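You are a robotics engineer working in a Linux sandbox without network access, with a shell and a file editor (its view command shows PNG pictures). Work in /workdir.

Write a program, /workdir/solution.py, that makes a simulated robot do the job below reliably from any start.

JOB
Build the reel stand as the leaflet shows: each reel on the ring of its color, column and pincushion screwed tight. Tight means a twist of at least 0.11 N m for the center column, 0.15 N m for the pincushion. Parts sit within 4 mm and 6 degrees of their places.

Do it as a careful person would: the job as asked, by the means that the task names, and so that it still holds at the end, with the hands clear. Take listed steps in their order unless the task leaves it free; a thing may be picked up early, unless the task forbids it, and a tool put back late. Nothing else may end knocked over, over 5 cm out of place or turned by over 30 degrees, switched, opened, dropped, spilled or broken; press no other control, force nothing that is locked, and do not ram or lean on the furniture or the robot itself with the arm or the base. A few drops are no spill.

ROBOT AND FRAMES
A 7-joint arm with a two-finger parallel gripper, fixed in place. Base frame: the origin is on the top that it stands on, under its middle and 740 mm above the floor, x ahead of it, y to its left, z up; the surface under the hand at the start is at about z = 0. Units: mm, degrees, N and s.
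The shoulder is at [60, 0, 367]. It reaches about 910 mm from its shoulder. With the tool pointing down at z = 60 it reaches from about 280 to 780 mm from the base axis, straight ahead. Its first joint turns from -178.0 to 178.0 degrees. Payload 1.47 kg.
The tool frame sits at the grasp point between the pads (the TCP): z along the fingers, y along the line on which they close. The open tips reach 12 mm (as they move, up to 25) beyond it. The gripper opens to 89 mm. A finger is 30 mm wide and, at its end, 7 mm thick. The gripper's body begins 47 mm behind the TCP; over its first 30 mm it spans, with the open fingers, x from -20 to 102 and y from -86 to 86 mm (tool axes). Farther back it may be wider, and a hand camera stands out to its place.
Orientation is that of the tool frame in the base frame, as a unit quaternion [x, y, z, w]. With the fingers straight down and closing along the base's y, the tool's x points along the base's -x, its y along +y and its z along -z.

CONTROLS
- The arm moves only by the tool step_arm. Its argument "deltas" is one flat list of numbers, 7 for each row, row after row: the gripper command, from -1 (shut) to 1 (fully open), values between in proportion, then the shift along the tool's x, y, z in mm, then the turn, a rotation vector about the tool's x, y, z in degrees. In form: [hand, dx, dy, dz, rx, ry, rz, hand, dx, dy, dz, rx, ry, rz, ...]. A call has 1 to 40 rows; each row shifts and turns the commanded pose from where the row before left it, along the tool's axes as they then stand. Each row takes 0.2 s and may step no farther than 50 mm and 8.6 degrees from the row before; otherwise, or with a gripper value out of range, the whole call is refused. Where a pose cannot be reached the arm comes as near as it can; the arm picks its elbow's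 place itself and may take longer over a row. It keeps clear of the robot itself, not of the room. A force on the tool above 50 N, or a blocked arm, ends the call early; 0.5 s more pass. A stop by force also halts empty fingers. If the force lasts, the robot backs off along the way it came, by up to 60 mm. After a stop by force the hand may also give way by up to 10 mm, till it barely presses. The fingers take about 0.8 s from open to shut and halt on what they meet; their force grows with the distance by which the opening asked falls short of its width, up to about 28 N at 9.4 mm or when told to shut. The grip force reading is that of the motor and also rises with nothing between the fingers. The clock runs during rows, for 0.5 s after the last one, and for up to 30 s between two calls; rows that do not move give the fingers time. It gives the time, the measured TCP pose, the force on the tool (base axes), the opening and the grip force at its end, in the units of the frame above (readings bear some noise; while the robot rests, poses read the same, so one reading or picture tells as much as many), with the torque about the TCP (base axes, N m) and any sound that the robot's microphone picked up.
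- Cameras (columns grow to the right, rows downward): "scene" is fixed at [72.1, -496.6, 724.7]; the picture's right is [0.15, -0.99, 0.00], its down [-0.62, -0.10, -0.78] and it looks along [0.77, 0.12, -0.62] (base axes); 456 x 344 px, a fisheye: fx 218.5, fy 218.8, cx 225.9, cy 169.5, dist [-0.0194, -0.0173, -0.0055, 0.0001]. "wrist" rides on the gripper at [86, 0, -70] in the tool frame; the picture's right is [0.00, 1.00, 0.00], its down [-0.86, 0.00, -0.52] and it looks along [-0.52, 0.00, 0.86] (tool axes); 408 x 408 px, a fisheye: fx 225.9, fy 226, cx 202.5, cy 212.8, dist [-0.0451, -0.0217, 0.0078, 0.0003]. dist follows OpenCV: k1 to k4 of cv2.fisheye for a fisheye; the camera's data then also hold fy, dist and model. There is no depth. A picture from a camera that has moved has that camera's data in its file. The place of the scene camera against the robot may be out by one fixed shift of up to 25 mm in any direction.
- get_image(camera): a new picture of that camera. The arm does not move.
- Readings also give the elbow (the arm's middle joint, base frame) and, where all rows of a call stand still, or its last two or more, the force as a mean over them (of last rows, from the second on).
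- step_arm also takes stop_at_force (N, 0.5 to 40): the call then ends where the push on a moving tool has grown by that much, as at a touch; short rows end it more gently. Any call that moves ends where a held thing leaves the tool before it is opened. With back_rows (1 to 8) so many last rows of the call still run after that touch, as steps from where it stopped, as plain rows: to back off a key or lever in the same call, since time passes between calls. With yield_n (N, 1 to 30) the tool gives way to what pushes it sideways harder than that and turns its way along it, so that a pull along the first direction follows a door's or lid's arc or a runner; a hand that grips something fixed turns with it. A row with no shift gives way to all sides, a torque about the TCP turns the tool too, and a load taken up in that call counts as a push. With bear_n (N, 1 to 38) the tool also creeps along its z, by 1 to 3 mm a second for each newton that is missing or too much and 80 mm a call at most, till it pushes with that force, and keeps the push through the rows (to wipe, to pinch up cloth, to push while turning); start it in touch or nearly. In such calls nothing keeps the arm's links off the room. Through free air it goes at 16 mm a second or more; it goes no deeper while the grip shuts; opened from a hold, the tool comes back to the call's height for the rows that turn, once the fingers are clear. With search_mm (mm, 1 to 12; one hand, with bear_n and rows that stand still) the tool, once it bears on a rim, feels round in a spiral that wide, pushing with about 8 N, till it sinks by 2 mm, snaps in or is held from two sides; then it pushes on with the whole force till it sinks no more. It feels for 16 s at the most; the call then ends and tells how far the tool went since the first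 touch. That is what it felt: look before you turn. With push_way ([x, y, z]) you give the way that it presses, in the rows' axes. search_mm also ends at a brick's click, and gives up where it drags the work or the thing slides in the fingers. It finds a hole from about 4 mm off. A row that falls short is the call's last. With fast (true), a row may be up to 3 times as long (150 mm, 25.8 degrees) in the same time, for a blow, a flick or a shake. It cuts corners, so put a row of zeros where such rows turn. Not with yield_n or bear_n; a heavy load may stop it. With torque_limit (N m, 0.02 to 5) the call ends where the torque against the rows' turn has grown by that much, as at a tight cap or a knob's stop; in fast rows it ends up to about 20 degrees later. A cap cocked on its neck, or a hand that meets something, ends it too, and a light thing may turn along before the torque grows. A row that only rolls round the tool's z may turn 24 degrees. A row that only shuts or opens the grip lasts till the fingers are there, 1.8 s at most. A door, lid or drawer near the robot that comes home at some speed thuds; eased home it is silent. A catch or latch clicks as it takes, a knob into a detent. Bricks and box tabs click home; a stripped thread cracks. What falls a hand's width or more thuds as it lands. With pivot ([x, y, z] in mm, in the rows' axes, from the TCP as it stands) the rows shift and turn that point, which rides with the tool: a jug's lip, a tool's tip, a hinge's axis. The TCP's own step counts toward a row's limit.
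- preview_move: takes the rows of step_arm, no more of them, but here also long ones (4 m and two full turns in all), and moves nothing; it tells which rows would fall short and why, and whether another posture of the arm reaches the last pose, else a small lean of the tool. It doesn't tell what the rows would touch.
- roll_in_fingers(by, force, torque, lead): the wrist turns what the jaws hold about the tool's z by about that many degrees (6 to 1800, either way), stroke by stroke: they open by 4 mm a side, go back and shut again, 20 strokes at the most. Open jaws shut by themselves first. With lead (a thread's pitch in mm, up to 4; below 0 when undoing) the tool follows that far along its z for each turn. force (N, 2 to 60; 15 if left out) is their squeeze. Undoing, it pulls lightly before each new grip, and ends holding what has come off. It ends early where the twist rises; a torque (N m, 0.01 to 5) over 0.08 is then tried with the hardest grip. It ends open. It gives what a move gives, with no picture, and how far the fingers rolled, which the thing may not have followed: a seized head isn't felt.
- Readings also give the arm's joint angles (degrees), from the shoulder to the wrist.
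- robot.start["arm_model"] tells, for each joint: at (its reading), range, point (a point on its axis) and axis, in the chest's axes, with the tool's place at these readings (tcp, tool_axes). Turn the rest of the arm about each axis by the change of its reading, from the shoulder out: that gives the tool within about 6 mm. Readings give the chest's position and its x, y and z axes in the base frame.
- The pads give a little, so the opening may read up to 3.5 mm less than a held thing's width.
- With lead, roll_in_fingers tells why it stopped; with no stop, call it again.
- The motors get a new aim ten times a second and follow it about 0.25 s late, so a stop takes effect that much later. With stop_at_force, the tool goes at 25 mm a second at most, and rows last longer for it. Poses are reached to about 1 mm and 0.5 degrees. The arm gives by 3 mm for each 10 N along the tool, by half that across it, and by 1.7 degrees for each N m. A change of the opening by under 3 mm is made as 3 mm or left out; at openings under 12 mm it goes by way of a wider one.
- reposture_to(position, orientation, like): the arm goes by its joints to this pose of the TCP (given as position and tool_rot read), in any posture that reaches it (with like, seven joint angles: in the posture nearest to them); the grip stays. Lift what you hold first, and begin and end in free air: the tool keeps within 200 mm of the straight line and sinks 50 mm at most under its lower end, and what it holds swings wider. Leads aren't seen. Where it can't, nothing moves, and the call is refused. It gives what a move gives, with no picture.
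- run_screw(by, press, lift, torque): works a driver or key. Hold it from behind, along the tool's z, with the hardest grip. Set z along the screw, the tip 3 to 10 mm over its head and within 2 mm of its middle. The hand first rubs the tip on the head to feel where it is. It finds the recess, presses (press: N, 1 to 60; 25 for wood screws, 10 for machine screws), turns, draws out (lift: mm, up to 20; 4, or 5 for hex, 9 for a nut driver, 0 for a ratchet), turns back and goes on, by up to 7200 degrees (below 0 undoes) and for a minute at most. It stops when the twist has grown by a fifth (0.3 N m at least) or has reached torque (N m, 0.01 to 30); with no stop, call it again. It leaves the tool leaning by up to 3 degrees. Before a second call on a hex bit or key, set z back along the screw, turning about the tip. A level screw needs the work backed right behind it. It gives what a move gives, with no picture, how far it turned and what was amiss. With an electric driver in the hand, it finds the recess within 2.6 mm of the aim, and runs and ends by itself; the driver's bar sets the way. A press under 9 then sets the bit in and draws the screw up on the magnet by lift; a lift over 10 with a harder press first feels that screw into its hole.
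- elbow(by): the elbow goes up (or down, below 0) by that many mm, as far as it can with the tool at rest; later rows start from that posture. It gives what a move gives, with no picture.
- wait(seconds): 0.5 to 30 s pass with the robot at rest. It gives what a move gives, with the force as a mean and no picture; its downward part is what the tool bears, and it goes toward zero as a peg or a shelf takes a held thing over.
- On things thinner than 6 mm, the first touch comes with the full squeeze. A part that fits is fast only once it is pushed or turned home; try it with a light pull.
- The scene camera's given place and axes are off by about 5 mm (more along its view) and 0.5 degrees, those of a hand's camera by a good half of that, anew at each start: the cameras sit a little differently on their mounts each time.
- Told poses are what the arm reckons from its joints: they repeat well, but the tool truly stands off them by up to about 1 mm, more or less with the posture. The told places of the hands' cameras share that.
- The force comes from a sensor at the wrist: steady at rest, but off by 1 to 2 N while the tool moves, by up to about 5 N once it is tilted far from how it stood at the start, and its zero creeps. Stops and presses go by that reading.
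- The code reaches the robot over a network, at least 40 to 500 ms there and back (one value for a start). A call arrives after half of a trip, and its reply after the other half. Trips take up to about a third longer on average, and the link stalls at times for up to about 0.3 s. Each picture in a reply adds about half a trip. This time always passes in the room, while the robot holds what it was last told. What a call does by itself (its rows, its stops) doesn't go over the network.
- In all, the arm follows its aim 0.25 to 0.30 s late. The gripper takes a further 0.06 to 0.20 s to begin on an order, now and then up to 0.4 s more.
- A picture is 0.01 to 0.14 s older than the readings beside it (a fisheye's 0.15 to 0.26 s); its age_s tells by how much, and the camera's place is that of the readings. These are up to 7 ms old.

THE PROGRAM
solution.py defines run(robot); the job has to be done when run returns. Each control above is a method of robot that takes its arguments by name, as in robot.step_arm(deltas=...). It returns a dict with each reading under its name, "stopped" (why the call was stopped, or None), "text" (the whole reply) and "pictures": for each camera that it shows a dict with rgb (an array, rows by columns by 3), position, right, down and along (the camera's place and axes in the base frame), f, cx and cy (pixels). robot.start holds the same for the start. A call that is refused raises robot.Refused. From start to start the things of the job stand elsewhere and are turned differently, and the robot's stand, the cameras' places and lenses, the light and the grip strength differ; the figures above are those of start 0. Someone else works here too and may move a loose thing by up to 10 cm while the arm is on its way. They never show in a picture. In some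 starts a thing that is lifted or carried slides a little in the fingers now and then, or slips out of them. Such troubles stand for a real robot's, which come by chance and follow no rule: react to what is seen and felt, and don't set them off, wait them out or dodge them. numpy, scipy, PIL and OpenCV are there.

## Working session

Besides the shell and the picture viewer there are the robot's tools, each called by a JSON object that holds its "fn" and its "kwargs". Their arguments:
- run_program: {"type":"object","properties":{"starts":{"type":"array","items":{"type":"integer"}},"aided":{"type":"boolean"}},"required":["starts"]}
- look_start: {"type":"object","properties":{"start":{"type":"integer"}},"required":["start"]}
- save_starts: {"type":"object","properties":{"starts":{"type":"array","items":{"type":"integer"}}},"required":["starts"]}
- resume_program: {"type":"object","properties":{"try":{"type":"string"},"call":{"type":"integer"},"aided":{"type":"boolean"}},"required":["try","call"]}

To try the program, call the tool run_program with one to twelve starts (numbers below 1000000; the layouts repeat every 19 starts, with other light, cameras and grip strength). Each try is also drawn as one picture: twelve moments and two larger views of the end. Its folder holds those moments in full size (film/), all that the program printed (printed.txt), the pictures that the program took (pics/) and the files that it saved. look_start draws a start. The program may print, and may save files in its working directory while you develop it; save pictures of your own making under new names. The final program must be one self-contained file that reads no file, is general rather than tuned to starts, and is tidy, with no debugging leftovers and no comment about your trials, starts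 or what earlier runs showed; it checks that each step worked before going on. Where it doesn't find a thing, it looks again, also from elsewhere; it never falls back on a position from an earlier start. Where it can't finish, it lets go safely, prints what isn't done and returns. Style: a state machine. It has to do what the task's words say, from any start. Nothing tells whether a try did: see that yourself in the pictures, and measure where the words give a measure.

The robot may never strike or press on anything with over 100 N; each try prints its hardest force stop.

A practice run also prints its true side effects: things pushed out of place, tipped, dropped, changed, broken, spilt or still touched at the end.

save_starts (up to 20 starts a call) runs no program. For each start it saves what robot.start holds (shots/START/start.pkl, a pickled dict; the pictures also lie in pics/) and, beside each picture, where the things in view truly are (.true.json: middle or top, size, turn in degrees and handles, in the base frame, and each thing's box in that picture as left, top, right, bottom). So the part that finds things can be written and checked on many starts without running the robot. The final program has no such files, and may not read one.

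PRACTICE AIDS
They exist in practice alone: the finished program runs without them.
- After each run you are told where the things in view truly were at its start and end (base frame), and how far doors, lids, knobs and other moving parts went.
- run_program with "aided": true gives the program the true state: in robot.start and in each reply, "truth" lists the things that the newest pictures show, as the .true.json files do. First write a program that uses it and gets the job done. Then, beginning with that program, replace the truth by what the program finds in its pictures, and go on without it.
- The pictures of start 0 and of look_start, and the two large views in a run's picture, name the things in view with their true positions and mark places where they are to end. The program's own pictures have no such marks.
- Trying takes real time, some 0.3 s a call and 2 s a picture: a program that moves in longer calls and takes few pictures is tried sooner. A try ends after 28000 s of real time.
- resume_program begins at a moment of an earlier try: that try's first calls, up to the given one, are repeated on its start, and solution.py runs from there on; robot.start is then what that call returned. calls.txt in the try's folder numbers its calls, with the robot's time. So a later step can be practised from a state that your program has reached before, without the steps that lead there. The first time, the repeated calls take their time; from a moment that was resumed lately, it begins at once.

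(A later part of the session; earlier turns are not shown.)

```bash
cd /workdir; cat src/d_shape.py src/e_parts.py src/f_find.py
```

```text
# ---------------------------------------------------------------- shapes

class Shape:
    """A turned part. Its profile runs from the middle of the bottom to the middle of the top, as rows of
    radius, height and the tone of the face that begins there. Discs are flat marks: x, y, height, radius, tone.
    The cue is the spot that shows best: tone, place and size. Rests are the ways it may lie: tilt, number of
    directions and heights of what it may lie on. A match above sure needs no second guess. Fold tells how often
    its marks repeat in one turn."""

    def __init__(self, name, profile, cue, rests, sure, discs=(), fold=0):
        self.name, self.cue, self.rests, self.sure, self.fold = name, cue, rests, sure, fold
        corners, tones = np.array([row[:2] for row in profile], float), [row[2] for row in profile]
        self.corners, (self.radius, self.height) = corners, corners.max(0)
        runs = np.diff(corners, axis=0)
        normals = unit(runs[:, ::-1] * [1, -1])
        rims, sides, spots = [], [], []
        for k, (radius, height) in enumerate(corners[:-1]):
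            if radius > 0:
                ways = self.around(radius)
                sharp = angle(normals[k - 1], normals[k]) > 50 or tones[k - 1] != tones[k]
                rims += [(radius * w + height * UP, np.cross(UP, w), *(n[0] * w + n[1] * UP for n in normals[k - 1:k + 1]),
                          sharp * UP) for w in ways]
            count = int(abs(runs[k, 1]) / 3.5)
            sides += [(*(corners[k] + runs[k] * (i + 0.5) / count), *normals[k]) for i in range(count)]
            count = int(length(runs[k]) / 9) + 1
            for r, h in corners[k] + np.outer((np.arange(count) + 0.5) / count, runs[k]) if tones[k] else ():
                spots += [(r * w + h * UP, normals[k, 0] * w + normals[k, 1] * UP, tones[k]) for w in self.around(r / 2.5)]
        for x, y, height, radius, tone in discs:
            centre = np.array([x, y, height])
            rims += [(centre + radius * w, np.cross(UP, w), UP, UP, UP) for w in self.around(radius)]
            spots += [(centre + share * radius * w, UP, tone) for w in self.around(radius / 2.5) for share in (0.5, 0.87) if tone]
        self.rims, self.sides = np.array(rims), np.array(sides).reshape(-1, 4)
        self.spots, self.spot_tones = np.array([s[:2] for s in spots]), np.array([s[2] for s in spots])
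        section = np.vstack([corners, corners[::-1] * [-1, 1]]).astype(np.float32)
        self.gaps = np.array([[-cv2.pointPolygonTest(section, (r, h), True) for r in np.arange(0, self.radius + 20, 0.5)]
                              for h in np.arange(-20, self.height + 20, 0.5)], np.float32)

    @staticmethod
    def around(radius):
        return heading(np.linspace(0, 360, int(np.clip(1.8 * radius, 10, 60)), endpoint=False))

    def gap(self, points):
        """Distance of points (own frame) from the surface, below zero inside."""
        at = np.stack([np.hypot(points[..., 0], points[..., 1]), points[..., 2] + 20], -1)
        near = np.clip(at, 0, (np.array(self.gaps.shape[::-1]) - 1.01) / 2)
        return sample(self.gaps, 2 * near) + length(at - near)

    def outline(self, eye):
        """Points and tangents of the edges that face an eye (all in the own frame)."""
        points, tangents, before, after, sharp = self.rims.swapaxes(0, 1)
        first, second = (((eye - points) * n).sum(1) > 0 for n in (before, after))
        keep = (first != second) | (first & (sharp[:, 2] > 0))
        points, tangents = [points[keep]], [tangents[keep]]
        r, h, outward, upward = self.sides.T
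        cosine = (r - upward * (eye[2] - h) / outward) / (np.hypot(*eye[:2]) + 1e-9)
        r, h, outward, upward, cosine = np.c_[self.sides, cosine][abs(cosine) < 1].T[..., None]
        for side in (-1, 1):
            ways = heading(bearing(eye) + side * np.degrees(np.arccos(cosine[:, 0])))
            points.append(r * ways + h * UP)
            tangents.append(outward * UP - upward * ways)
        return np.vstack(points), np.vstack(tangents)


class Body:
    """A shape at a pose: place is the middle of its bottom, the frame's z its axis."""

    def __init__(self, shape, place, frame=np.eye(3)):
        self.shape, self.place, self.frame, self.axis = shape, np.array(place, float), frame, frame[:, 2]
        self.middle, self.top = self.at(shape.height / 2), self.at(shape.height)
        self.tilt, self.reach = angle(self.axis, UP), np.hypot(shape.radius, shape.height / 2)
        self.lowest = self.place[2] + (shape.corners @ [-np.hypot(*self.axis[:2]), self.axis[2]]).min()

    def at(self, height):
        return self.place + height * self.axis

    def moved(self, shift, spin=np.zeros(3)):
        frame = turn(spin) @ self.frame
        return Body(self.shape, self.middle + shift - self.shape.height / 2 * frame[:, 2], frame)

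    def within(self, place, frame):
        """This body's pose in the axes of another frame."""
        return Body(self.shape, (self.place - place) @ frame, frame.T @ self.frame)

    def carried(self, place, frame):
        """The reverse of within."""
        return Body(self.shape, place + frame @ self.place, frame @ self.frame)

    def gap(self, points):
        return self.shape.gap((points - self.place) @ self.frame)

    def hides(self, points, eye):
        """Which points this body covers as seen from an eye."""
        rays, reach = unit(eye - points), self.reach
        closest = ((self.middle - points) * rays).sum(1)
        hidden = (length(points + closest[:, None] * rays - self.middle) < reach) & (closest > -reach)
        steps = np.maximum(closest[hidden, None] - reach, 1.0) + np.arange(0, 2 * reach, 3.0)
        hidden[hidden] = (self.gap(points[hidden, None] + steps[..., None] * rays[hidden, None]) < -0.3).any(1)
        return hidden

    def in_sight(self, view, points, others):
        keep = view.shows(points)
        for body in (self, *others):
            keep[keep] = ~body.hides(points[keep], view.eye)
        return keep

    def outline(self, view, others=()):
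        """Points and tangents of the edges that a view should show."""
        points, tangents = (p @ self.frame.T for p in self.shape.outline((view.eye - self.place) @ self.frame))
        keep = self.in_sight(view, points + self.place, others)
        return points[keep] + self.place, tangents[keep]

    def surface(self, view, others=()):
        """Points and tones of the faces that a view should show."""
        points, normals = self.shape.spots.swapaxes(0, 1) @ self.frame.T
        points = points + self.place
        keep = (unit(view.eye - points) * normals).sum(1) > 0.25
        keep[keep] = self.in_sight(view, points[keep], others)
        return points[keep], self.shape.spot_tones[keep]


class Stand:
    """The foot and the parts on it, seen and moved as one body."""

    def __init__(self, parts):
        self.parts, self.foot, self.shape, self.middle = parts, parts[0], parts[0].shape, parts[0].middle

    def moved(self, shift, spin=np.zeros(3)):
        foot = self.foot.moved(shift, spin)
        return Stand([p.within(self.foot.place, self.foot.frame).carried(foot.place, foot.frame) for p in self.parts])

    def gather(self, method, view, others):
        found = [method(p, view, [b for b in (*self.parts, *others) if b is not p]) for p in self.parts]
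        return [np.concatenate(column) for column in zip(*found)]

    def outline(self, view, others=()):
        return self.gather(Body.outline, view, others)

    def surface(self, view, others=()):
        return self.gather(Body.surface, view, others)


def fit(body, views, slack, others=(), reaches=(5, 3, 2, 2), axes=np.eye(3)):
    """Shifts and turns a body till its outline lies on the edges in the views. Slack tells how far it may
    well go: three shifts and three turns, along the given axes."""
    start, total, scale = body, np.zeros(6), np.kron(np.eye(2), axes) * slack
    for reach in reaches:
        rates, offsets, weights = [], [], []
        for view in views:
            points, tangents = body.outline(view, others)
            pixels, normals = view.trace(points, tangents)
            offset, weight = view.nearest_edges(pixels, normals, reach)
            rate = (view.pixel_rates(points) * normals[:, None]).sum(2)
            rates.append(np.hstack([rate, np.radians(np.cross(points - body.middle, rate))]) @ scale)
            offsets.append(offset)
            weights.append(weight)
        rates, offsets, weights, step = np.vstack(rates), np.hstack(offsets), np.hstack(weights), np.zeros(6)
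        for width in (reach, reach / 2, reach / 3, reach / 4):
            trust = rates.T * weights / (1 + ((offsets - rates @ step) / width) ** 2)
            step = np.linalg.solve(trust @ rates + np.eye(6), trust @ offsets - total)
        total += step
        body = start.moved(*(scale @ total).reshape(2, 3))
    return body


def calibrate(foot, views, mount):
    """Finds how the camera sits on its mount, and the foot's pose, from views of the foot from several sides."""
    for reach in (9, 6, 3, 2):
        edges = []
        for view in views:
            points, tangents = foot.outline(view)
            flat = (points[:, 2] > foot.top[2] - 0.5) & (length(points - foot.top) < 70)
            pixels, normals = view.trace(points[flat], tangents[flat])
            offset, weight = view.nearest_edges(pixels, normals, reach)
            edges.append((points[flat] - foot.place, pixels + offset[:, None] * normals, normals * weight[:, None]))

        def misses(x):
            found = [x[:6] / [4, 4, 4, 1, 1, 1]]
            for view, (points, pixels, normals) in zip(views, edges):
                view.remount(x[:6])
                found.append(((view.pixels(foot.place + [*x[6:8], 0] + points @ turn(x[8] * UP).T) - pixels) * normals).sum(1))
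            return np.hstack(found)

        x = least_squares(misses, np.r_[mount, 0, 0, 0], loss="soft_l1", f_scale=reach / 6, diff_step=None).x
        mount, foot, error = x[:6], foot.moved([*x[6:8], 0], x[8] * UP), np.median(abs(misses(x)))
    return mount, foot, error


# ---------------------------------------------------------------- the parts

RINGS = {GREEN: 41 * heading(0), RED: 41 * heading(120), BLUE: 41 * heading(240)}       # in the foot's frame
PEG = 65 * heading(180)
DECK = 26.2                                 # height of the foot's top
LEVELS = (0, 8, DECK)                       # table, board, foot

FOOT = Shape("foot", [(0, 0, 0), (83, 0, 0), (86, 4, 0), (84, 13, 0), (78.5, DECK, 0), (0, DECK, 0)],
             (GREEN, RINGS[GREEN] + DECK * UP, 12), [(0, 48, [0])], 0.8,
             [(*at[:2], DECK, 22.4, tone) for tone, at in RINGS.items()], fold=1)
COLUMN = Shape("centre column", [(0, 0, BROWN), (12.9, 0, BROWN), (12.9, 13, BROWN), (11.6, 16, BROWN), (12.4, 22, BROWN),
                                 (12, 47, BROWN), (11, 54, BROWN), (12.9, 57.5, BROWN), (12.9, 61.5, BROWN),
                                 (3.3, 61.5, BRASS), (3.3, 90, BRASS), (0, 90, 0)],
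               (BRASS, 76 * UP, 4), [(90, 40, LEVELS), (0, 1, LEVELS), (78, 30, [0]), (101, 30, [0])], 0.7)
ROD = Shape("rod", [(0, 0, BRASS), (2, 0, BRASS), (3, 2, BRASS), (3, 85, BRASS), (2, 87, BRASS), (0, 87, 0)],
            (BRASS, 44 * UP, 3), [(0, 1, [9]), (90, 60, LEVELS), (83, 60, [0]), (70, 60, [0])], 0.42)
REELS = {tone: Shape(f"{name} reel", [(0, 0, DARK), (5.1, 0, PALE), (17.2, 0, 0), (17.2, 3.5, 0), (16.4, 3.5, tone),
                                      (16.4, 42.5, 0), (17.2, 42.5, 0), (17.2, 46, PALE), (5.1, 46, DARK), (0, 46, 0)],
                     (tone, 23 * UP, 9), [(0, 1, LEVELS), (90, 24, LEVELS), (15, 8, [0]), (35, 12, [0]), (55, 16, [0]), (76, 20, [0])], 0.75)
         for tone, name in ((GREEN, "green"), (RED, "red"), (BLUE, "blue"))}
THIMBLE = Shape("thimble", [(0, 0, 0), (9.8, 0, 0), (9, 3, 0), (7.7, 18, WHITE), (5.5, 21, WHITE), (0, 22, 0)],
                (WHITE, 20 * UP, 4), [(0, 1, LEVELS), (96, 16, LEVELS), (22, 8, [0])], 0.63)
PLATE = Shape("top plate", [(0, 0, BROWN), (52.3, 0, BROWN), (52.3, 6, BROWN), (16.7, 6, BROWN), (16.7, 18, BROWN),
                            (4.4, 18, DARK), (0, 18, 0)],
              (DARK, 6 * UP, 3), [(0, 8, (17, 8, 0)), (12, 12, (0, 8)), (25, 16, (0, 8))], 0.75,
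              [(*at[:2], 6, 4.4, 0) for at in RINGS.values()], fold=3)
CUSHION = Shape("pincushion", [(0, 0, BROWN), (25.3, 0, BROWN), (25.8, 13, RED), (28, 22, RED), (26, 31, RED),
                               (19, 39, RED), (5.8, 44, GREEN), (0, 45, 0)],
                (RED, 26 * UP, 14), [(0, 1, LEVELS)] + [(tilt, 18, (0, 8)) for tilt in (20, 40, 65, 90, 120)], 0.8)


class Step:
    """One part of the leaflet and how it is put on. Its bottom meets the stand at the height entry and ends at
    the height home, over spot. It is gripped at one of the heights grips, where it is width wide, with the hand
    leaning against its axis by lean at most. A screwed part rests on its thread at the height rest."""

    def __init__(self, name, shape, spot, entry, home, grips, width, lean, rest=None, lead=0.0, tight=0.0):
        self.name, self.shape, self.spot, self.entry, self.home = name, shape, spot, entry, home
        self.grips, self.width, self.lean = grips, width, lean
        self.rest, self.lead, self.tight = rest or home, lead, tight
        self.failures, self.pickups, self.twist = 0, 0, 0.0


def leaflet_steps():
    middle = np.zeros(3)
    return [Step("centre column", COLUMN, middle, 41, DECK, (52, 42, 32), 25.5, 0, rest=30, lead=1.5, tight=0.11),
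            *(Step(f"rod for the {REELS[tone].name}", ROD, at, DECK, 10, (72, 80), 6.1, 90) for tone, at in RINGS.items()),
            *(Step(REELS[tone].name, REELS[tone], at, 97, DECK, (40, 30, 48), 33.4, 30) for tone, at in RINGS.items()),
            Step("thimble", THIMBLE, PEG, 41, DECK, (30, 22), 17.9, 45),
            Step("top plate", PLATE, middle, 116, 86, (32.5,), 33.8, 0),
            Step("pincushion", CUSHION, middle, 116, 104, (28, 20), 55.1, 0, rest=111.5, lead=1.25, tight=0.15)]


# ---------------------------------------------------------------- finding things

SLIDING = [4, 4, 0.01, 0.003, 0.003, 4]     # slack of a thing that stands flat


def agreement(views, tone, points):
    """The share of the views that show this tone at these points."""
    total, seen = 0, 0.5
    for view in views:
        pixels = view.pixels(points)
        total, seen = total + sample(view.tones[tone], pixels), seen + sample(view.usable, pixels)
    return total / seen


def floor_plan(centre, reach, step):
    """A square grid of points on the table."""
    span = np.arange(-reach, reach + 1, step)
    return combos(centre[0] + span, centre[1] + span, [0]).reshape(len(span), len(span), 3)


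def match(body, views, others=(), shifts=np.zeros((1, 3))):
    """How well the views show this body, from 0 to about 1, for each of some small shifts."""
    edge, count, tones = np.zeros(len(shifts)), 12, {}
    for view in views:
        points, tangents = body.outline(view, others)
        pixels, normals = view.trace(points, tangents)
        doubled = np.stack([normals[:, 0] ** 2 - normals[:, 1] ** 2, 2 * normals.prod(1)], 1)
        grain = sample(view.soft_grain, pixels + np.tensordot(shifts, view.pixel_rates(points), (1, 1)))
        edge, count = edge + (grain * doubled).sum((1, 2)), count + len(pixels)
        points, expected = body.surface(view, others)
        pixels = view.pixels(points) + np.tensordot(shifts, view.pixel_rates(points), (1, 1))
        for tone in set(expected):
            tones.setdefault(tone, []).append(sample(view.tones[tone], pixels[:, expected == tone]))
    shares = {tone: np.hstack(found).mean(1) for tone, found in tones.items()}
    colour = (shares.get(body.shape.cue[0], 0) + np.mean(list(shares.values()) or [0], 0)) / 2
    return 0.75 * edge / count + 0.45 * colour


def best_views(views, point, count):
    return sorted((v for v in views if v.shows(point)), key=lambda v: length(v.eye - point))[:count]


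def on_bare_top(views, points):
    """How well the views agree that these points lie on the table or on a board."""
    return np.minimum(1, agreement(views, TABLE, points) + agreement(views, BROWN, points))


def seeds(shape, views, centre, reach, others):
    """Places where the views agree on the shape's cue, the best first."""
    tone, spot, size = shape.cue
    step = 3 if size < 6 else 6
    plan = floor_plan(centre, reach, step)
    ground = 0.2 + blur(on_bare_top(views, plan + 4 * UP), (shape.radius + 15) / step) ** 2
    levels = {round((level + spot[2] * np.cos(np.radians(tilt)) + 0.8 * shape.radius * np.sin(np.radians(tilt))) / 8) * 8
              for tilt, _, supports in shape.rests for level in supports}
    found = []
    for level in levels:
        share = agreement(views, tone, plan + level * UP)
        peaks = (blur(share, size / step * 0.7) - blur(share, size / step * 3)) * ground
        if shape is PLATE:
            holes = cv2.dilate(peaks, np.ones((2, 2)))
            peaks = blur(np.max([np.min([np.roll(holes, (-41 / step * heading(spin + k)[:2]).round().astype(int), (0, 1))
                                         for k in (0, 120, 240)], 0) for spin in range(0, 120, 5)], 0), 0.8)
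        for i, j in np.argwhere((peaks == cv2.dilate(peaks, np.ones((5, 5)))) & (peaks > 0.02)):
            found.append((peaks[i, j], plan[i, j] + level * UP))
    places = []
    for _, place in sorted(found, key=lambda f: -f[0])[:300]:
        if all(length((place - p)[:2]) > 10 for p in places) and all(body.gap(place) > 2 for body in others):
            places.append(place)
    return places


def settle(body, views, others=()):
    """Fits a body that is roughly placed. One that stands upright keeps its height."""
    if body.shape is PLATE:
        body = max((body.moved(0, spin * body.axis) for spin in range(0, 120, 6)), key=lambda b: match(b, views, others)[0])
    for _ in range(2):
        body = fit(body, views, SLIDING if body.tilt < 0.5 and body.shape is not ROD else [4, 4, 2, 4, 4, 4], others)
    return body


def search(shape, seed, views, others, rests):
    """The pose of a shape that best explains the views, with its cue near the seed, and its score."""
    span = np.arange(-12, 12.1, 3 if shape.radius > 5 else 2)
    tried = []
    for tilt, count, supports in rests:
        for yaw in np.arange(count) * 360 / count / (shape.fold if shape.fold and not tilt else 1):
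            frame = turn(yaw * UP) @ turn([0, tilt, 0])
            body = Body(shape, seed - frame @ shape.cue[1], frame)
            body = body.moved(-body.lowest * UP)
            for levels in [supports] if count > 1 else np.reshape(supports, (-1, 1)):
                shifts = combos(span, span, levels)
                scores = match(body, views, shifts=shifts)
                tried.append((scores.max() + 0.03 * (not tilt), body.moved(shifts[scores.argmax()])))
    fitted = []
    for _, body in sorted(tried, key=lambda t: -t[0])[:3]:
        if body.tilt > 60:
            slides = np.outer(np.linspace(-0.5, 0.5, 31) * shape.height, body.axis * [1, 1, 0])
            body = body.moved(slides[match(body, views, others, slides).argmax()])
        body = settle(body, views, others)
        around = body.middle * [1, 1, 0] + 4 * UP + (shape.radius + 22) * heading(np.arange(0, 360, 15))
        doubt = (body.lowest < -5) + 0.02 * (body.tilt > 3) + 0.3 * ramp(on_bare_top(views, around).mean(), 0.4, 0.1)
        fitted.append((match(body, views, others)[0] - doubt, body))
    return max(fitted, key=lambda f: f[0])


def find(shape, views, centre, reach, others=(), wanted=1):
    """The best matches of a shape within reach of a centre, with their scores. Its usual way to lie is tried first."""
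    places, found = seeds(shape, views, centre, reach, others)[:4 + 3 * wanted], []
    for rests in (shape.rests[:1], shape.rests):
        for seed in places:
            sure = [body for score, body in found if score > shape.sure]
            if len(sure) < wanted and all(body.gap(seed) > 8 for body in sure):
                score, body = search(shape, seed, best_views(views, seed, 4), others, rests)
                if all(other.gap(body.middle) > 0 for other in others):
                    found.append((score, body))
    found.sort(key=lambda f: -f[0])
    return [f for k, f in enumerate(found) if all(f[1].gap(better.middle) > 3 for _, better in found[:k])]


def find_leaflet(views, centre):
    """How well a leaning sheet of the leaflet's size fits the views, the middle of its front edge and its heading."""
    plan = floor_plan(centre, 760, 8)
    paper = np.dstack([agreement(views, WHITE, plan + h * UP) - 2 * agreement(views, TABLE, plan + h * UP)
                       for h in range(0, 241, 40)])
    middle, found = len(plan) // 2, []
    for yaw in np.arange(0, 360, 1.5):
        turned = cv2.warpAffine(paper, cv2.getRotationMatrix2D((middle, middle), -yaw, 1), paper.shape[:2])
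        strip, end = cv2.blur(turned, (51, 1)), cv2.blur(turned, (5, 1))
        sheet = np.mean([np.roll(strip[..., k], -max(3 * k, 2), 0) for k in (0, *range(7))], 0)
        front = np.mean([np.roll(strip[..., 0], k, 0) for k in (1, 3)], 0)
        sides = np.mean([np.roll(end[..., k], (-3 * k, side), (0, 1)) for k in range(4) for side in (-29, 29)], 0)
        score = sheet - 2 * np.maximum(0.3 - sheet, 0) - 0.2 * front - 0.24 * sides
        i, j = np.unravel_index(score.argmax(), score.shape)
        found.append((score[i, j], plan[middle, middle] + turn(yaw * UP) @ [8 * (i - middle), 8 * (j - middle), 0], yaw))
    return max(found, key=lambda f: f[0])
```

```bash
cd /workdir; cat src/g_room.py
```

```text
# ---------------------------------------------------------------- keeping clear

class Box:
    def __init__(self, middle, half, frame=np.eye(3)):
        self.middle, self.half, self.frame = np.array(middle, float), np.array(half, float), frame
        self.reach = length(self.half)

    def gap(self, points):
        over = abs((points - self.middle) @ self.frame) - self.half
        return length(np.maximum(over, 0)) + np.minimum(over.max(-1), 0)

    def hides(self, points, eye):
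        start, rays = (eye - self.middle) @ self.frame, (points - eye) @ self.frame + 1e-9
        low, high = (-self.half - start) / rays, (self.half - start) / rays
        return np.maximum(np.minimum(low, high).max(-1), 0) < np.minimum(np.maximum(low, high).min(-1), 1)


PLINTH = Box([-1, 41, 84], [140, 173, 17])      # the slab that the arm stands on


class Leaflet(Box):
    """The leaning sheet, given by the middle of its front edge and the heading in which it leans."""

    def __init__(self, front, yaw):
        leaning = turn(yaw * UP) @ turn([0, 28.4, 0])
        super().__init__(front + leaning @ [8, 0, 152], [8, 211, 152], leaning)
        self.front, self.yaw = front, yaw
        self.behind = Box(front + 300 * heading(yaw) + 400 * UP, [100, 900, 400], turn(yaw * UP))

    def moved(self, shift, spin):
        return Leaflet(self.middle + shift + turn(spin) @ (self.front - self.middle), self.yaw + spin[2])

    def outline(self, view, others=()):
        corners = self.middle + (self.half * [[-1, -1, -1], [-1, 1, -1], [-1, 1, 1], [-1, -1, 1], [-1, -1, -1]]) @ self.frame.T
        points = np.linspace(corners[:-1], corners[1:], 32)[1:-1].reshape(-1, 3)
        keep = view.shows(points)
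        return points[keep], np.tile(unit(np.diff(corners, axis=0)), (30, 1))[keep]


class Ground:
    """Where the table is bare, as the views around a centre show it."""

    def __init__(self, views, centre):
        plan = floor_plan(centre, 600, 10)
        self.corner = plan[0, 0]
        self.bare = (blur(agreement(views, TABLE, plan), 0.7) > 0.55).astype(np.float32)
        self.spots = plan[::2, ::2][cv2.erode(self.bare, np.ones((9, 9)), borderValue=0)[::2, ::2] > 0]

    def gap(self, points):
        return points[..., 2] - 12 * (1 - sample(self.bare, (points - self.corner)[..., 1::-1] / 10))


def clearance(points, things, pads=0.0):
    """For each set of padded points, its least distance from the things, up to 30."""
    gaps = np.full(points.shape[:-1], 200.0)
    for thing in things:
        near = ((points - thing.middle) ** 2).sum(-1) < (thing.reach + 60) ** 2
        gaps[near] = np.minimum(gaps[near], thing.gap(points[near]))
    return np.minimum((gaps - pads).min(-1), 30)


def hand_points(opening, held=None):
    """Points on the hand and on what it holds, in the tool frame, and a padding for each."""
    parts = [block_points(block, 6 if k in (0, 1, 4, 5) else 15) for k, block in enumerate(hand_blocks(opening))]
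    pads = [np.full(len(part), 0.0 if k in (0, 1, 4, 5) else 5.0) for k, part in enumerate(parts)]
    if held:
        parts.append(held.place + held.shape.rims[:, 0] @ held.frame.T)
        pads.append(np.zeros(len(parts[-1])))
    return np.vstack(parts), np.hstack(pads)


def posed(points, places, frames):
    return places[:, None] + points @ frames.swapaxes(1, 2)


FIT, STAND_UP, SHIFT = range(3)             # what a part is picked up for


class Room:
    """What is known to stand on the table, and which poses of the arm suit it."""

    def __init__(self, chain):
        self.chain = chain
        self.screens, self.fixtures = [PLINTH], []      # screens are fixtures that are cut out of the pictures
        self.stand, self.loose, self.rack, self.ground = None, [], None, None

    def bodies(self, skip=None):
        return [body for body in (self.stand.parts if self.stand else []) + self.loose if body is not skip]

    def things(self, skip=None):
        return self.screens + self.fixtures + [self.rack] * bool(self.rack) + self.bodies(skip)

    def arm_clearance(self, joints):
        """The distance of the forearm and the wrist from the table and the things on it."""
        points = self.chain.forward(joints)[0]
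        flange = points[:, 7] + 190 * unit(points[:, 6] - points[:, 7])
        links = np.concatenate([np.linspace(points[:, 3], points[:, 5], 7, axis=1),
                                np.linspace(points[:, 5], flange, 3, axis=1)], 1)
        return np.minimum(clearance(links, self.things()[1:], 58.0), links[..., 2].min(1) - 70)

    def hand_clearance(self, places, frames, opening, skip=None):
        """The distance of the hand from the things, and of all but its finger tips from the ground."""
        hand, pads = hand_points(opening)
        points = posed(hand, places, frames)
        return np.minimum(clearance(points, self.things(skip), pads), self.ground.gap(points[:, pads > 0]).min(1) - 3)

    def postures(self, places, frames, now):
        """Joint angles for these poses and how awkward each is; without end where it is out of reach."""
        joints, reached = self.chain.inverse(places, frames)
        for shift in (60 * UP, np.maximum(190 - places[:, 2:], 0) * UP):
            reached &= self.chain.inverse(places + shift, frames, joints)[1]
        cost = (abs(joints - now).max(1) / 200 + (joints[:, 6] / 140) ** 8 + abs(joints[:, 4]) / 120
                + ramp(joints[:, 3], 166, 178) + ramp(joints[:, 3], 60, 30))
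        return joints, np.where(reached & (self.arm_clearance(joints) > 8), cost, np.inf)

    def vantage(self, target, distance, floor, earlier, now, held=None, opening=OPEN):
        """A pose from which the camera sees the target, from another side than the earlier eyes did."""
        yaws, leans, more = combos(np.arange(0, 360, 20), (-35, -20, -8, 5, 20, 35), (0, 70)).T
        frames, (hand, pads) = tool_frame(yaws, leans), hand_points(opening, held)
        ways = frames @ SIGHT
        places = target - (distance + more)[:, None] * ways - frames @ CAMERA
        back = np.maximum(0, floor + 8 - posed(hand, places, frames)[..., 2].min(1)) / -ways[:, 2]
        places = places - back[:, None] * ways
        eyes = places + frames @ CAMERA
        joints, cost = self.postures(places, frames, now)
        cost += abs(leans) / 30 + (more + back) / 60 + sum(5 * ramp(angle(ways, target - eye), 45, 0) for eye in earlier)
        probes = target + np.array([[0, 0, 0], [12, 0, 0], [-12, 0, 0], [0, 12, 0], [0, -12, 0]])[:, None] + 0 * eyes
        for thing in self.things():
            if thing.gap(target) > 8:
                cost += sum(thing.hides(probe, eyes) for probe in probes) * (1.5 if thing in self.screens else 0.5)
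        for k in np.argsort(cost)[:np.isfinite(cost).sum()]:
            if clearance(places[k] + hand @ frames[k].T, self.things(), pads) > 20:
                return places[k], frames[k], joints[k]
        raise Trouble("no place to look from")

    def route(self, start, goal, hand, pads, floor):
        """The postures between which the arm swings: those of start and goal, raised till the way is clear."""
        points, _, frames = self.chain.forward(np.array([start, goal]))
        for height in np.arange(points[:, 7, 2].min(), 520, 20):
            ends = np.maximum(points[:, 7], [-np.inf, -np.inf, height])
            postures, reached = self.chain.inverse(ends, frames, np.array([start, goal]))
            path = np.linspace(*postures, int(abs(postures[1] - postures[0]).max() / 4) + 2)
            links, _, turns = self.chain.forward(path)
            swept = posed(hand, links[:, 7], turns)
            if (reached.all() and swept[..., 2].min() > floor and clearance(swept, self.things(), pads).min() > 14
                    and self.arm_clearance(path).min() > 5):
                return ends[0], postures[1]
        raise Trouble("no clear way for the arm")

    def grasps(self, body, step, now):
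        """Ways to take a body, the best first: cost, lean, pose, joints, opening and the way to lift it."""
        flips = [body.axis] + [-body.axis] * (body.shape is ROD or body.shape in REELS.values())
        ways = []
        for axis in flips:
            frame = turn(bearing(axis) * UP) @ turn([0, angle(axis, UP), 0])
            yaws, leans, heights = combos(np.arange(0, 360, 10), (0, -15, 15, -30, 30, -45, 45, -60, 60, -75, 75, -90, 90), step.grips).T
            frames = frame @ tool_frame(yaws, leans)
            places = body.middle + np.outer(heights - body.shape.height / 2, axis)
            ways += [(p, f, lean, axis, step.grips.index(h)) for p, f, lean, h in zip(places, frames, leans, heights)
                     if f[2, 2] < -0.55 and abs(f[2, 1]) < (0.75 if abs(axis[2]) > 0.5 else 0.4)]
        places, frames, leans, axes, ranks = (np.array(column) for column in zip(*ways))
        tips = block_points(hand_blocks(step.width + 6)[0], 30)
        tips = np.vstack([tips, tips * [1, -1, 1]])
        ground = body.lowest + (7 if body.shape is PLATE else 0.7 if body.shape is ROD else 2)
        places += np.outer(np.maximum(0, ground - posed(tips, places, frames)[..., 2].min(1)), UP)
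        line = body.place + np.outer(np.arange(0, 61.0 if body.shape is COLUMN else body.shape.height), body.axis)
        local = (line - places[:, None]) @ frames
        cover = ((abs(local[..., 0]) < 15) & (abs(local[..., 2] - tip_reach(step.width) + 18) < 18)).sum(1)
        joints, cost = self.postures(places, frames, now)
        cost += abs(leans) / 25 + angle(frames[:, :, 2], -UP) / 45 + 0.2 * ranks + 2 * ramp(cover, 22, 4) + 3 * abs(frames[:, 2, 1])
        cost[cover < 4] = np.inf
        keep, found = np.flatnonzero(np.isfinite(cost)), []
        for opening in (min(step.width + 15, OPEN), step.width + 8):
            hand, pads = hand_points(opening)
            gaps = self.hand_clearance(places[keep], frames[keep], opening, body)
            good = (gaps > 0) & (clearance(posed(hand, places[keep], frames[keep]), [body], pads / 2) > 1)
            for k, gap in zip(keep[good], gaps[good]):
                held = Body(body.shape, body.middle - body.shape.height / 2 * axes[k],
                            body.frame if body.shape.fold else tipped(axes[k]))
                found.append(Grasp(cost[k] + 2.5 * ramp(gap, 12, 1) + (opening < step.width + 9), leans[k], places[k], frames[k],
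                                   joints[k], opening, held.within(places[k], frames[k])))
        return sorted(found, key=lambda grasp: grasp.cost)

    def way_out(self, grasp, body):
        """The shift that frees a grasped body from under an overhang, so that it can be lifted; or None."""
        hand, pads = hand_points(grasp.opening, grasp.held)
        for slide in (0, 20, 35, 50):
            shift = slide * (0.3 * UP - unit(grasp.frame[:, 2] * [1, 1, 0]))
            points = grasp.place + (shift + np.outer(np.arange(10, 100, 15), UP))[:, None] + hand @ grasp.frame.T
            if clearance(points, self.things(body) if slide else [PLINTH], pads).min() > 6 * bool(slide) + 1:
                return shift
        return None

    def placings(self, held, width, goals, now, skip=None):
        """The best of the goals (bodies) for a held part: its cost, the goal, and the hand's pose and joints there."""
        frames = np.array([goal.frame @ held.frame.T for goal in goals])
        places = np.array([goal.place for goal in goals]) - frames @ held.place
        joints, cost = self.postures(places, frames, now)
        gaps = self.hand_clearance(places, frames, width + 9, skip)
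        cost = np.where(gaps > 0, cost + 2.5 * ramp(gaps, 12, 0), np.inf)
        eyes = places + frames @ CAMERA + 30 * UP
        for body in self.bodies(skip):
            cost += 1.5 * body.hides(np.array([goal.place * [1, 1, 0] + max(goal.place[2], DECK + 8) * UP for goal in goals]), eyes) \
                * (body.gap(goals[0].middle) > 6)
        k = cost.argmin()
        return cost[k], goals[k], places[k], frames[k], joints[k]

    def seats(self, step):
        """The part of a step at its place on the stand, turned in all the ways that fit."""
        foot = self.stand.foot
        return [Body(step.shape, step.spot + step.rest * UP, turn(spin * UP)).carried(foot.place, foot.frame)
                for spin in range(0, 360, 120 if step.shape.fold else 10)]

    def berths(self, body, near, skip=None):
        """A body, tilted as it is, on the best free spots of the table. If it lies, its top points toward the arm."""
        spots, found = self.ground.spots, []
        room = np.min([thing.gap(spots + 25 * UP) for thing in self.things(skip)], 0)
        cost = length(spots - near) / 300 + 3 * ramp(room, 110, 30) + abs(length(spots - SHOULDER * [1, 1, 0]) - 460) / 120
        for spot in spots[np.argsort(cost)[:12:4]]:
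            spins = np.arange(-30, 31, 15) + bearing(SHOULDER - spot) - bearing(body.axis) if body.tilt > 60 else range(0, 360, 20)
            found += [body.moved((spot - body.middle) * [1, 1, 0] - body.lowest * UP, spin * UP) for spin in spins]
        return found

    def goals(self, purpose, step, part, skip=None):
        """Where a part may go: on the stand, upright on the table, or elsewhere on the table as it lies."""
        if purpose == FIT:
            return self.seats(step)
        return self.berths(Body(part.shape, part.place) if purpose == STAND_UP else part, part.middle, skip)

    def plan(self, body, step, now):
        """The best grasp of a body, what it is taken for, and the shift that frees it."""
        options = [(grasp.cost + extra, purpose, grasp) for grasp in self.grasps(body, step, now)
                   for purpose, extra, lean in ((FIT, 0, step.lean), (STAND_UP, 3, 50), (SHIFT, 5.5, 90))
                   if abs(grasp.lean) <= lean and (purpose == FIT or body.shape is not ROD or purpose == SHIFT)]
        best, tried = (np.inf,), set()
        for cost, purpose, grasp in sorted(options, key=lambda option: option[0]):
            kind = (purpose, grasp.lean, round(grasp.held.place[2] / 3))
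            if cost < best[0] and kind not in tried and (shift := self.way_out(grasp, body)) is not None:
                tried.add(kind)
                goals = self.goals(purpose, step, grasp.held.carried(grasp.place, grasp.frame), body)
                best = min(best, (cost + self.placings(grasp.held, step.width, goals, now, body)[0], grasp, purpose, shift),
                           key=lambda plan: plan[0])
        if best[0] == np.inf:
            raise Trouble("the hand cannot get at it")
        return best[1:]


class Grasp:
    """A pose of the hand at a part. Lean is the angle between the two, held the part in the tool frame."""

    def __init__(self, cost, lean, place, frame, joints, opening, held):
        self.cost, self.lean, self.place, self.frame = cost, lean, place, frame
        self.joints, self.opening, self.held = joints, opening, held
```

```bash
cd /workdir; cat src/h_job.py
```

```text
# ---------------------------------------------------------------- the job

NUDGES = np.vstack([np.zeros((2, 3)), 1.6 * heading(np.arange(0, 720, 144)), 3.2 * heading(np.arange(36, 756, 144))])
PATIENCE = 8                                # failures in one step before the job is given up


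class Job:
    """The state machine. Each state is a method that returns the next one."""

    def __init__(self, robot):
        self.robot, self.arm = robot, Arm(robot)
        self.room, self.steps = Room(self.arm.chain), leaflet_steps()
        self.mount, self.floor = np.zeros(6), HIGH
        self.views = []                     # the first, wide views
        self.part = self.held = None        # the part in work: on the table, and in the tool frame
        self.purpose = FIT
        self.haunts, self.blanks = [], []   # where the part is still to be sought, and where it was not

    def run(self):
        state = self.find_foot
        while state:
            try:
                state = state()
            except (Trouble, self.robot.Refused) as trouble:
                state = self.note(trouble)

    @property
    def step(self):
        return self.steps[0]

    def note(self, trouble):
        if not self.steps:
            print(f"The last look at the stand failed: {trouble}.")
            return self.park
        print(f"{self.step.name}: {trouble}")
        self.step.failures += 1
        return self.recover if self.step.failures < PATIENCE else self.give_up

    # -- moving and looking

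    def go(self, place, frame, like):
        """Rises, swings over and sinks to a pose, feeling for what may be in the way."""
        arm = self.arm
        joints = arm.chain.inverse(place[None], frame[None], like[None])[0][0]
        raised, posture = self.room.route(arm.joints, joints, *hand_points(arm.width, self.held), self.floor)
        if raised[2] > arm.place[2] + 3:
            arm.move(arm.place + (raised[2] - arm.place[2]) * UP)
        arm.swing(posture)
        if arm.place[2] > place[2] + 70:
            arm.move(place + 50 * UP, frame)
        if not arm.near(place, frame) and arm.feel(place, 7, 5, frame):
            raise Trouble("something is in the hand's way")

    def snap(self):
        self.arm.rest()
        return View(self.robot.get_image(camera="wrist")["pictures"]["wrist"], self.arm.width, self.mount)

    def inspect(self, target, count, distance=170, screened=True):
        """Views of a place from several sides."""
        arm, views = self.arm, []
        if not self.held and arm.hand < 1:
            arm.move(arm.place + max(0, CRUISE + 50 - arm.place[2]) * UP)
            arm.grip(OPEN)
        for _ in range(count):
            self.go(*self.room.vantage(target, distance, self.floor, [v.eye for v in views], arm.joints, self.held, arm.width))
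            views.append(self.snap().cut_out(self.room.screens) if screened else self.snap())
        return views

    def refit_stand(self, views, others=()):
        """Brings the stand's pose up to date; false if it is no longer there."""
        others, stand = [*others, *self.room.loose], self.room.stand
        stand = fit(stand, views, [2, 2, 0.01, 0.003, 0.003, 2], others, (4, 2, 2))
        if match(stand, views, others)[0] < 0.55:
            return False
        self.room.stand = stand
        return True

    def refind_stand(self):
        stand = self.room.stand
        views = self.inspect(stand.middle, 3, 300)
        span = combos(np.arange(-12, 13, 3), np.arange(-12, 13, 3), [0])
        tried = [stand.moved(0)] + [Stand([p.within(stand.foot.place, stand.foot.frame).carried(foot.place, foot.frame)
                                           for p in stand.parts]) for _, foot in find(FOOT, views, stand.middle, 200, wanted=2)]
        tried = [s.moved(span[match(s, views, (), span).argmax()]) for s in tried]
        self.room.stand = max((fit(s, views, SLIDING) for s in tried), key=lambda s: match(s, views)[0])
        if not self.refit_stand(views):
            raise Trouble("the stand is not to be seen")

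    def refit_loose(self, views, centre):
        """Brings the poses of the loose parts near a centre up to date, and forgets those that are gone."""
        room = self.room
        for body in [b for b in room.loose if length(b.middle - centre) < 170 and len(best_views(views, b.middle, 2)) > 1]:
            room.loose.remove(body)
            others, near = room.bodies(), best_views(views, body.middle, 3)
            settled = settle(body, near, others)
            if match(settled, near, others)[0] > 0.65 * body.shape.sure:
                room.loose.append(settled)
            else:
                room.loose += [b for score, b in find(body.shape, views, body.middle, 130, others)[:1] if score > 0.8 * body.shape.sure]

    def refit_held(self, view):
        """Finds how the part sits in the fingers, and returns it where it now is."""
        arm = self.arm
        if arm.width < self.step.width - 4:
            raise Trouble("it slipped out of the fingers")
        part, pads = self.held.carried(arm.place, arm.frame), arm.place + 10 * arm.frame[:, 2]
        slides = combos(np.arange(-9, 9.1, 1.5), [0], np.arange(-9, 24.1, 1.5)) @ arm.frame.T
        tried = []
        for swing in np.arange(-24, 25, 3):
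            spin = swing * arm.frame[:, 1]
            body = part.moved((turn(spin) - np.eye(3)) @ (part.middle - pads), spin)
            scores = match(body, [view], (), slides) - 0.004 * (abs(swing) + length(slides) + length(slides[:, :2]))
            tried.append((scores.max() + 0.02 * (swing == 0), body.moved(slides[scores.argmax()])))
        part = fit(max(tried, key=lambda t: t[0])[1], [view], [0.3, 0.15, 0.6, 0.1, 0.5, 1], (), (3, 2, 2), arm.frame)
        self.held = part.within(arm.place, arm.frame)
        return part

    def hold_at(self, goal, shift=0):
        """The hand's pose that puts the held part at a goal."""
        frame = goal.frame @ self.held.frame.T
        return goal.place + shift - frame @ self.held.place, frame

    def let_go(self):
        arm = self.arm
        self.held = None
        arm.grip(max(self.step.width + 9, arm.width))
        arm.move(arm.place - 50 * arm.frame[:, 2], step=12)

    # -- states: getting to know the table

    def find_foot(self):
        """Looks down from a fan of high poses till the foot and the leaflet are found."""
        arm, room = self.arm, self.room
        arm.move(arm.place + max(0, HIGH + 45 - arm.place[2]) * UP)
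        self.views, yaws, around = [self.snap()], list(range(-120, 121, 30)), bearing(arm.place - SHOULDER)
        room.stand, room.screens, room.fixtures, self.floor = None, [PLINTH], [], HIGH
        while yaws:
            yaw = min(yaws, key=lambda a: abs(a - around) + 0.2 * abs(a))
            yaws.remove(yaw)
            place, frame = SHOULDER * [1, 1, 0] + 410 * heading(yaw) + 330 * UP, tool_frame(yaw, 20)
            self.go(place, frame, arm.chain.inverse(place[None], frame[None])[0][0])
            self.views.append(self.snap())
            if len(self.views) > 2 and not room.stand:
                for score, foot in find(FOOT, self.views, SHOULDER, 760)[:1]:
                    if score > FOOT.sure and len(best_views(self.views, foot.top, 2)) > 1:
                        room.stand, around = Stand([foot]), bearing(foot.place + 170 * foot.frame[:, 0] - SHOULDER)
            if len(self.views) > 3 and room.stand:
                score, front, yaw = find_leaflet(self.views, room.stand.middle * [1, 1, 0])
                if score > 0.85 and len(best_views(self.views, front, 3)) > 2:
                    room.screens.append(Leaflet(front, yaw))
                    room.fixtures.append(room.screens[1].behind)
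                    break
        if not room.stand:
            raise Trouble("the foot is not to be seen")
        self.floor = CRUISE
        return self.measure_foot

    def measure_foot(self):
        """Close views of the foot give its pose, the camera's seat on its mount and the leaflet's edge."""
        room, foot = self.room, self.room.stand.foot
        near = self.inspect(foot.top, 4, screened=False)
        if match(settle(foot, near), near)[0] < 0.6:
            raise Trouble("the foot is not where it was")
        foot = settle(foot, near)
        wide = [view for view in self.views if match(settle(foot, [view]), [view])[0] > 0.7]
        self.mount, foot, error = calibrate(foot, near + wide, self.mount)
        if error > 0.45:
            raise Trouble("the views of the foot do not agree")
        room.stand, self.views = Stand([foot]), near + self.views
        for view in self.views:
            view.remount(self.mount)
        for leaflet in room.screens[1:]:
            self.views += self.inspect(leaflet.front, 1, 260, screened=False)
            for _ in range(2):
                leaflet = fit(leaflet, self.views, [8, 8, 0.01, 0.003, 0.003, 2], reaches=(9, 6, 3, 2))
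            room.screens[1], room.fixtures[0] = leaflet, leaflet.behind
        return self.survey

    def survey(self):
        """Finds the parts on both sides of the foot, and the bare places on the table."""
        room, foot = self.room, self.room.stand.foot
        views = [view.cut_out(room.screens) for view in self.views]
        for side in (-230, 230):
            views += self.inspect(foot.place + side * foot.frame[:, 1], 3, 300)
        room.loose = []
        for shape in (CUSHION, PLATE, *REELS.values(), ROD, COLUMN, THIMBLE):
            wanted = 3 if shape is ROD else 1
            room.loose += [body for score, body in find(shape, views, foot.place, 500, room.bodies(), wanted)[:wanted]
                           if score > 0.75 * shape.sure]
        rods = np.array([body.place for body in room.loose if body.shape is ROD and body.tilt < 10]).reshape(-1, 3)
        if len(rods) > 1:
            row = max((a - b for a in rods for b in rods), key=length)
            room.rack = Box(rods.mean(0) * [1, 1, 0] + 16 * UP, [min(length(row), 100) / 2 + 28, 14, 16], turn(bearing(row) * UP))
        room.ground, self.views = Ground(views, foot.place), []
        return self.begin_step

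    # -- states: fetching a part

    def begin_step(self):
        if not self.steps:
            return self.review
        foot = self.room.stand.foot
        self.haunts = [foot.place + foot.frame @ [x, y, 0] for x, y in
                       ((0, -230), (0, 230), (0, 0), (-200, -300), (-200, 300), (0, 480), (0, -480), (220, 200), (-250, 0))]
        self.blanks = []
        return self.locate

    def locate(self):
        """Looks closely at the place where the part is thought to be."""
        room, shape = self.room, self.step.shape
        guesses = [body for body in room.loose if body.shape is shape]
        if not guesses:
            return self.seek
        guess = min(guesses, key=lambda body: body.tilt * 9 + length(body.middle - room.stand.middle))
        views = self.inspect(guess.middle, 3)
        room.loose.remove(guess)
        self.refit_loose(views, guess.middle)
        if length(guess.middle - room.stand.middle) < 190 and not self.refit_stand(views):
            self.refind_stand()
        for score, self.part in find(shape, views, guess.middle, 130, room.bodies())[:1]:
            if score > shape.sure * (0.9 - 0.03 * self.step.failures):
                room.loose.append(self.part)
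                return self.pick if length(self.part.middle - guess.middle) < 45 else self.locate
        self.blanks.append(guess.middle)
        self.haunts.insert(0, guess.middle * [1, 1, 0]) if len(self.blanks) == 1 else None
        return self.locate

    def seek(self):
        """Searches the next piece of the table for the part."""
        room, shape = self.room, self.step.shape
        if not self.haunts:
            raise Trouble("it is not to be seen")
        centre = self.haunts.pop(0)
        try:
            views = self.inspect(centre, 3, 260)
        except Trouble:
            return self.seek
        room.loose += [body for score, body in find(shape, views, centre, 300, room.bodies(), 2)
                       if score > 0.75 * shape.sure and all(length(body.middle - blank) > 20 for blank in self.blanks)][:1]
        return self.locate

    def pick(self):
        """Takes the part, after a last look that it is still there."""
        arm, room, step = self.arm, self.room, self.step
        grasp, self.purpose, way_out = room.plan(self.part, step, arm.joints)
        step.pickups += 1
        if step.pickups > PATIENCE:
            raise Trouble("it does not come to lie well")
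        arm.grip(grasp.opening)
        ahead = grasp.frame[:, 2]
        self.go(grasp.place - 45 * ahead, grasp.frame, grasp.joints)
        view, others = self.snap(), room.bodies(self.part)
        seen = fit(self.part, [view], [0.5, 0.5, 0.01, 0.003, 0.003, 0.3], others)
        place = grasp.place + seen.middle - self.part.middle
        if match(seen, [view], others)[0] < 0.55 * step.shape.sure or length(place - grasp.place) > 3.5:
            raise Trouble("it has moved")
        if arm.feel(place, 4, 4, grasp.frame):
            if length(arm.place - place) > 12:
                raise Trouble("the fingers met something above it")
            arm.move(arm.place - (1.5 + tip_reach(step.width) - tip_reach(grasp.opening)) * ahead)
        arm.grip(0)
        if abs(arm.width - step.width) > 3:
            arm.grip(grasp.opening)
            raise Trouble("the fingers missed it")
        held = grasp.held.carried(place, grasp.frame).within(arm.place, arm.frame)
        self.held = held.moved(-held.middle * [0, 1, 0], unit(np.cross(held.axis, held.axis * [1, 0, 1])) * angle(held.axis, held.axis * [1, 0, 1]))
        room.loose.remove(self.part)
        if way_out.any():
            arm.move(arm.place + way_out, step=6)
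        arm.move(arm.place + 35 * UP, step=10)
        return self.insert if self.purpose == FIT else self.set_down

    def set_down(self):
        """Puts the part on a free spot, from where it can be taken better."""
        arm, room, step = self.arm, self.room, self.step
        part = self.refit_held(self.snap())
        cost, goal, place, frame, joints = room.placings(self.held, step.width, room.goals(self.purpose, step, part), arm.joints)
        if cost == np.inf:
            raise Trouble("there is no room to put it down")
        self.go(place + 35 * UP, frame, joints)
        self.refit_held(self.snap())
        place, frame = self.hold_at(goal)
        arm.move(place + 25 * UP, frame)
        if not arm.feel(place - 8 * UP, 2.5, 1.5):
            raise Trouble("it does not touch the table")
        if arm.place[2] > place[2] + 12:
            room.ground.spots = room.ground.spots[length(room.ground.spots - goal.middle * [1, 1, 0]) > 70]
            raise Trouble("the spot is taken")
        part = self.held.carried(arm.place, arm.frame)
        room.loose.append(part.moved(-part.lowest * UP))
        arm.move(arm.place + 0.5 * UP)
        self.let_go()
        return self.locate

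    # -- states: putting a part on

    def line_up(self, seat, height, nudge):
        """Brings the held part over its seat (given on the foot) by sight. Returns the seat and the way from it
        to where the part enters."""
        arm, room = self.arm, self.room
        for _ in range(3):
            view = self.snap()
            part = self.refit_held(view)
            if not self.refit_stand([view], [part]):
                self.refind_stand()
                raise Trouble("the stand has moved")
            goal, mouth = seat.carried(room.stand.foot.place, room.stand.foot.frame), np.zeros(3)
            for rod in room.stand.parts:
                if rod.shape is ROD and seat.shape in REELS.values() and length((rod.place - goal.place)[:2]) < 10:
                    mouth = (rod.top - goal.place) * [1, 1, 0]
            place, frame = self.hold_at(goal, mouth + nudge + (height - goal.place[2]) * UP)
            done = length((place - arm.place)[:2]) < 1.5 and abs(place[2] - arm.place[2]) < 3
            if arm.feel(place, 4, 4, frame):
                raise Trouble("it touched too early")
            if done:
                break
        return goal, mouth + nudge

    def insert(self):
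        """Lowers the part onto its seat; where it lands on a rim, tries again close by."""
        arm, room, step = self.arm, self.room, self.step
        cost, goal, place, frame, joints = room.placings(self.held, step.width, room.seats(step), arm.joints)
        if cost == np.inf:
            raise Trouble("the hand has no room at the stand")
        seat = goal.within(room.stand.foot.place, room.stand.foot.frame)
        self.go(place + (step.entry - step.rest + 40) * UP, frame, joints)
        for nudge in NUDGES:
            goal, mouth = self.line_up(seat, step.entry + 12, nudge)
            if step.lead and (angle(self.held.axis, -UP) > 4 or abs(self.held.place[0]) > 3):
                raise Trouble("it sits askew in the fingers")
            depth = step.entry - step.rest
            legs = [mouth + max(depth - 12, -3) * UP] + [-3 * UP] * (depth > 12)
            if depth > 50:
                legs.insert(1, 35 * UP)
            touched = any(arm.feel(self.hold_at(goal, leg)[0], 3, 2 if leg[2] != 35 else 4) for leg in legs)
            if arm.width < step.width - 4:
                raise Trouble("it slipped out of the fingers")
            above = self.held.carried(arm.place, arm.frame).place[2] - step.rest
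            if above < min(4, depth / 2):
                arm.move(arm.place + 0.5 * touched * UP)
                if step.lead:
                    return self.screw
                self.let_go()
                return self.check
            arm.move(arm.place + (depth + 12 - above) * UP, step=10)
        raise Trouble("it does not go on")

    def over_screw(self):
        """The hand's pose on the axis of the stand, as low as it stands and as little turned as may be."""
        arm = self.arm
        return self.room.stand.foot.place + arm.place[2] * UP, tipped(-arm.frame[:, 2]).T @ arm.frame

    def screw(self):
        """Runs the part down its thread, stroke by stroke, till the twist rises."""
        arm, step = self.arm, self.step
        self.held, left = None, (step.rest - step.home) / step.lead * 360 + 900
        for by in [120] + [900] * int(left / 900 + 0.5):
            arm.read(self.robot.roll_in_fingers(by=by, force=20, torque=0.13, lead=step.lead))
            stopped = arm.stopped
            arm.grip(step.width + 9)
            arm.move(*self.over_screw())
            if stopped and by > 120:
                break
        return self.tighten

    def tighten(self):
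        """Twists with the hardest grip, and reads the twist at the wrist."""
        arm, step = self.arm, self.step
        for _ in range(4):
            place, frame = self.over_screw()
            if arm.joints[6] > 100:
                arm.move(place, frame @ turn(-70 * UP))
            arm.grip(0)
            slack, twists = arm.twist, []
            for _ in range(10):
                arm.follow([(arm.aim[0], arm.aim[1] @ turn(3 * UP))])
                twists.append(slack - arm.twist)
                if arm.stopped or twists[-1] > 2 * step.tight:
                    break
            step.twist = max(twists)
            arm.grip(step.width + 9)
            if step.twist > 1.5 * step.tight:
                break
        self.let_go()
        return self.check

    def check(self):
        """Looks whether the part of this step sits at its place."""
        room, step = self.room, self.step
        foot = room.stand.foot
        views = self.inspect(foot.place + foot.frame @ step.spot + (step.home + step.shape.height / 2) * UP, 2)
        seat = room.seats(step)[0].moved((step.home - step.rest) * UP)
        if not self.refit_stand(views, [seat]):
            self.refind_stand()
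            return self.check
        seat = room.seats(step)[0].moved((step.home - step.rest) * UP)
        rises = np.outer(np.arange(0, step.rest - step.home + 1), UP)
        part = seat.moved(rises[match(seat, views, room.stand.parts, rises).argmax()])
        for _ in range(2):
            part = fit(part, views, [1, 1, 0.3, 2, 2, 1] if step.shape is ROD else [1, 1, 0.7, 0.5, 0.5, 1], room.stand.parts)
        off = part.middle - seat.middle
        if match(part, views, room.stand.parts)[0] < 0.7 * step.shape.sure or length(off[:2]) > 3.8 or part.tilt > 8:
            print(f"{step.name}: not at its place")
            step.failures += 1
            return self.begin_step if step.failures < PATIENCE else self.give_up
        if step.lead and (off[2] > 3 or step.twist < 1.15 * step.tight):
            self.part = part
            return self.take_up_screw
        print(f"{step.name}: in place, {length(off):.1f} mm and {part.tilt:.1f} degrees off"
              + f", tightened with {step.twist:.2f} N m" * bool(step.lead))
        room.stand = Stand(room.stand.parts + [part if step.shape is ROD else seat])
        room.loose = [body for body in room.loose if body.shape is not step.shape or step.shape is ROD]
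        self.steps.pop(0)
        return self.begin_step

    def take_up_screw(self):
        """Goes back to a part that sits on its thread but is not yet tight."""
        arm, room, step = self.arm, self.room, self.step
        step.failures += 1
        if step.failures >= PATIENCE:
            return self.give_up
        held = Body(step.shape, step.grips[0] * UP, turn([180, 0, 0]))
        cost, _, place, frame, joints = room.placings(held, step.width, room.seats(step), arm.joints)
        place = place + (self.part.place[2] - step.rest) * UP
        arm.grip(step.width + 15)
        self.go(place + 70 * UP, frame, joints)
        if arm.feel(place, 4, 4):
            raise Trouble("the fingers met something above it")
        return self.screw

    # -- states: trouble and the end

    def recover(self):
        """Gets clear after a failure and goes on from what is found."""
        arm, room, step = self.arm, self.room, self.step
        if not room.ground:
            return self.find_foot
        arm.rest(2)
        if self.held and arm.width > step.width - 4:
            arm.move(arm.place + 30 * UP, step=10)
            if self.purpose == FIT and (step.failures % 2 or step.shape is ROD):
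                return self.insert
            self.purpose = STAND_UP if step.failures % 4 < 3 else SHIFT
            return self.set_down
        self.begin_step()
        if self.held:
            self.haunts.insert(0, arm.place * [1, 1, 0])
        dropped, self.held = self.held, None
        if arm.place[2] < CRUISE + 60:
            self.let_go()
        if length((arm.place - room.stand.middle)[:2]) < 110 and (dropped or step.lead):
            step.failures -= 1
            return self.check
        return self.locate

    def review(self):
        """A last look at the whole stand."""
        stand = self.room.stand
        views = self.inspect(stand.middle + 50 * UP, 4, 200)
        self.refit_stand(views)
        for part in self.room.stand.parts[1:]:
            others = self.room.bodies(part)
            if part.shape not in (ROD, COLUMN) and match(part, views, others)[0] < 0.5 * part.shape.sure:
                print(f"The {part.shape.name} no longer shows at its place.")
        print("The reel stand is built.")
        return self.park

    def give_up(self):
        arm = self.arm
        print("Not done: " + ", ".join(step.name for step in self.steps) + ".")
        try:
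            if self.held and arm.width > 2:
                self.purpose = SHIFT
                self.set_down()
        except (Trouble, self.robot.Refused):
            arm.feel(arm.place * [1, 1, 0], 3, 4)
            arm.grip(arm.width + 9)
        self.steps = []
        return self.park

    def park(self):
        self.arm.follow([(self.arm.place + max(0, HIGH - self.arm.place[2]) * UP, self.arm.frame)])
        return None


def run(robot):
    Job(robot).run()
```

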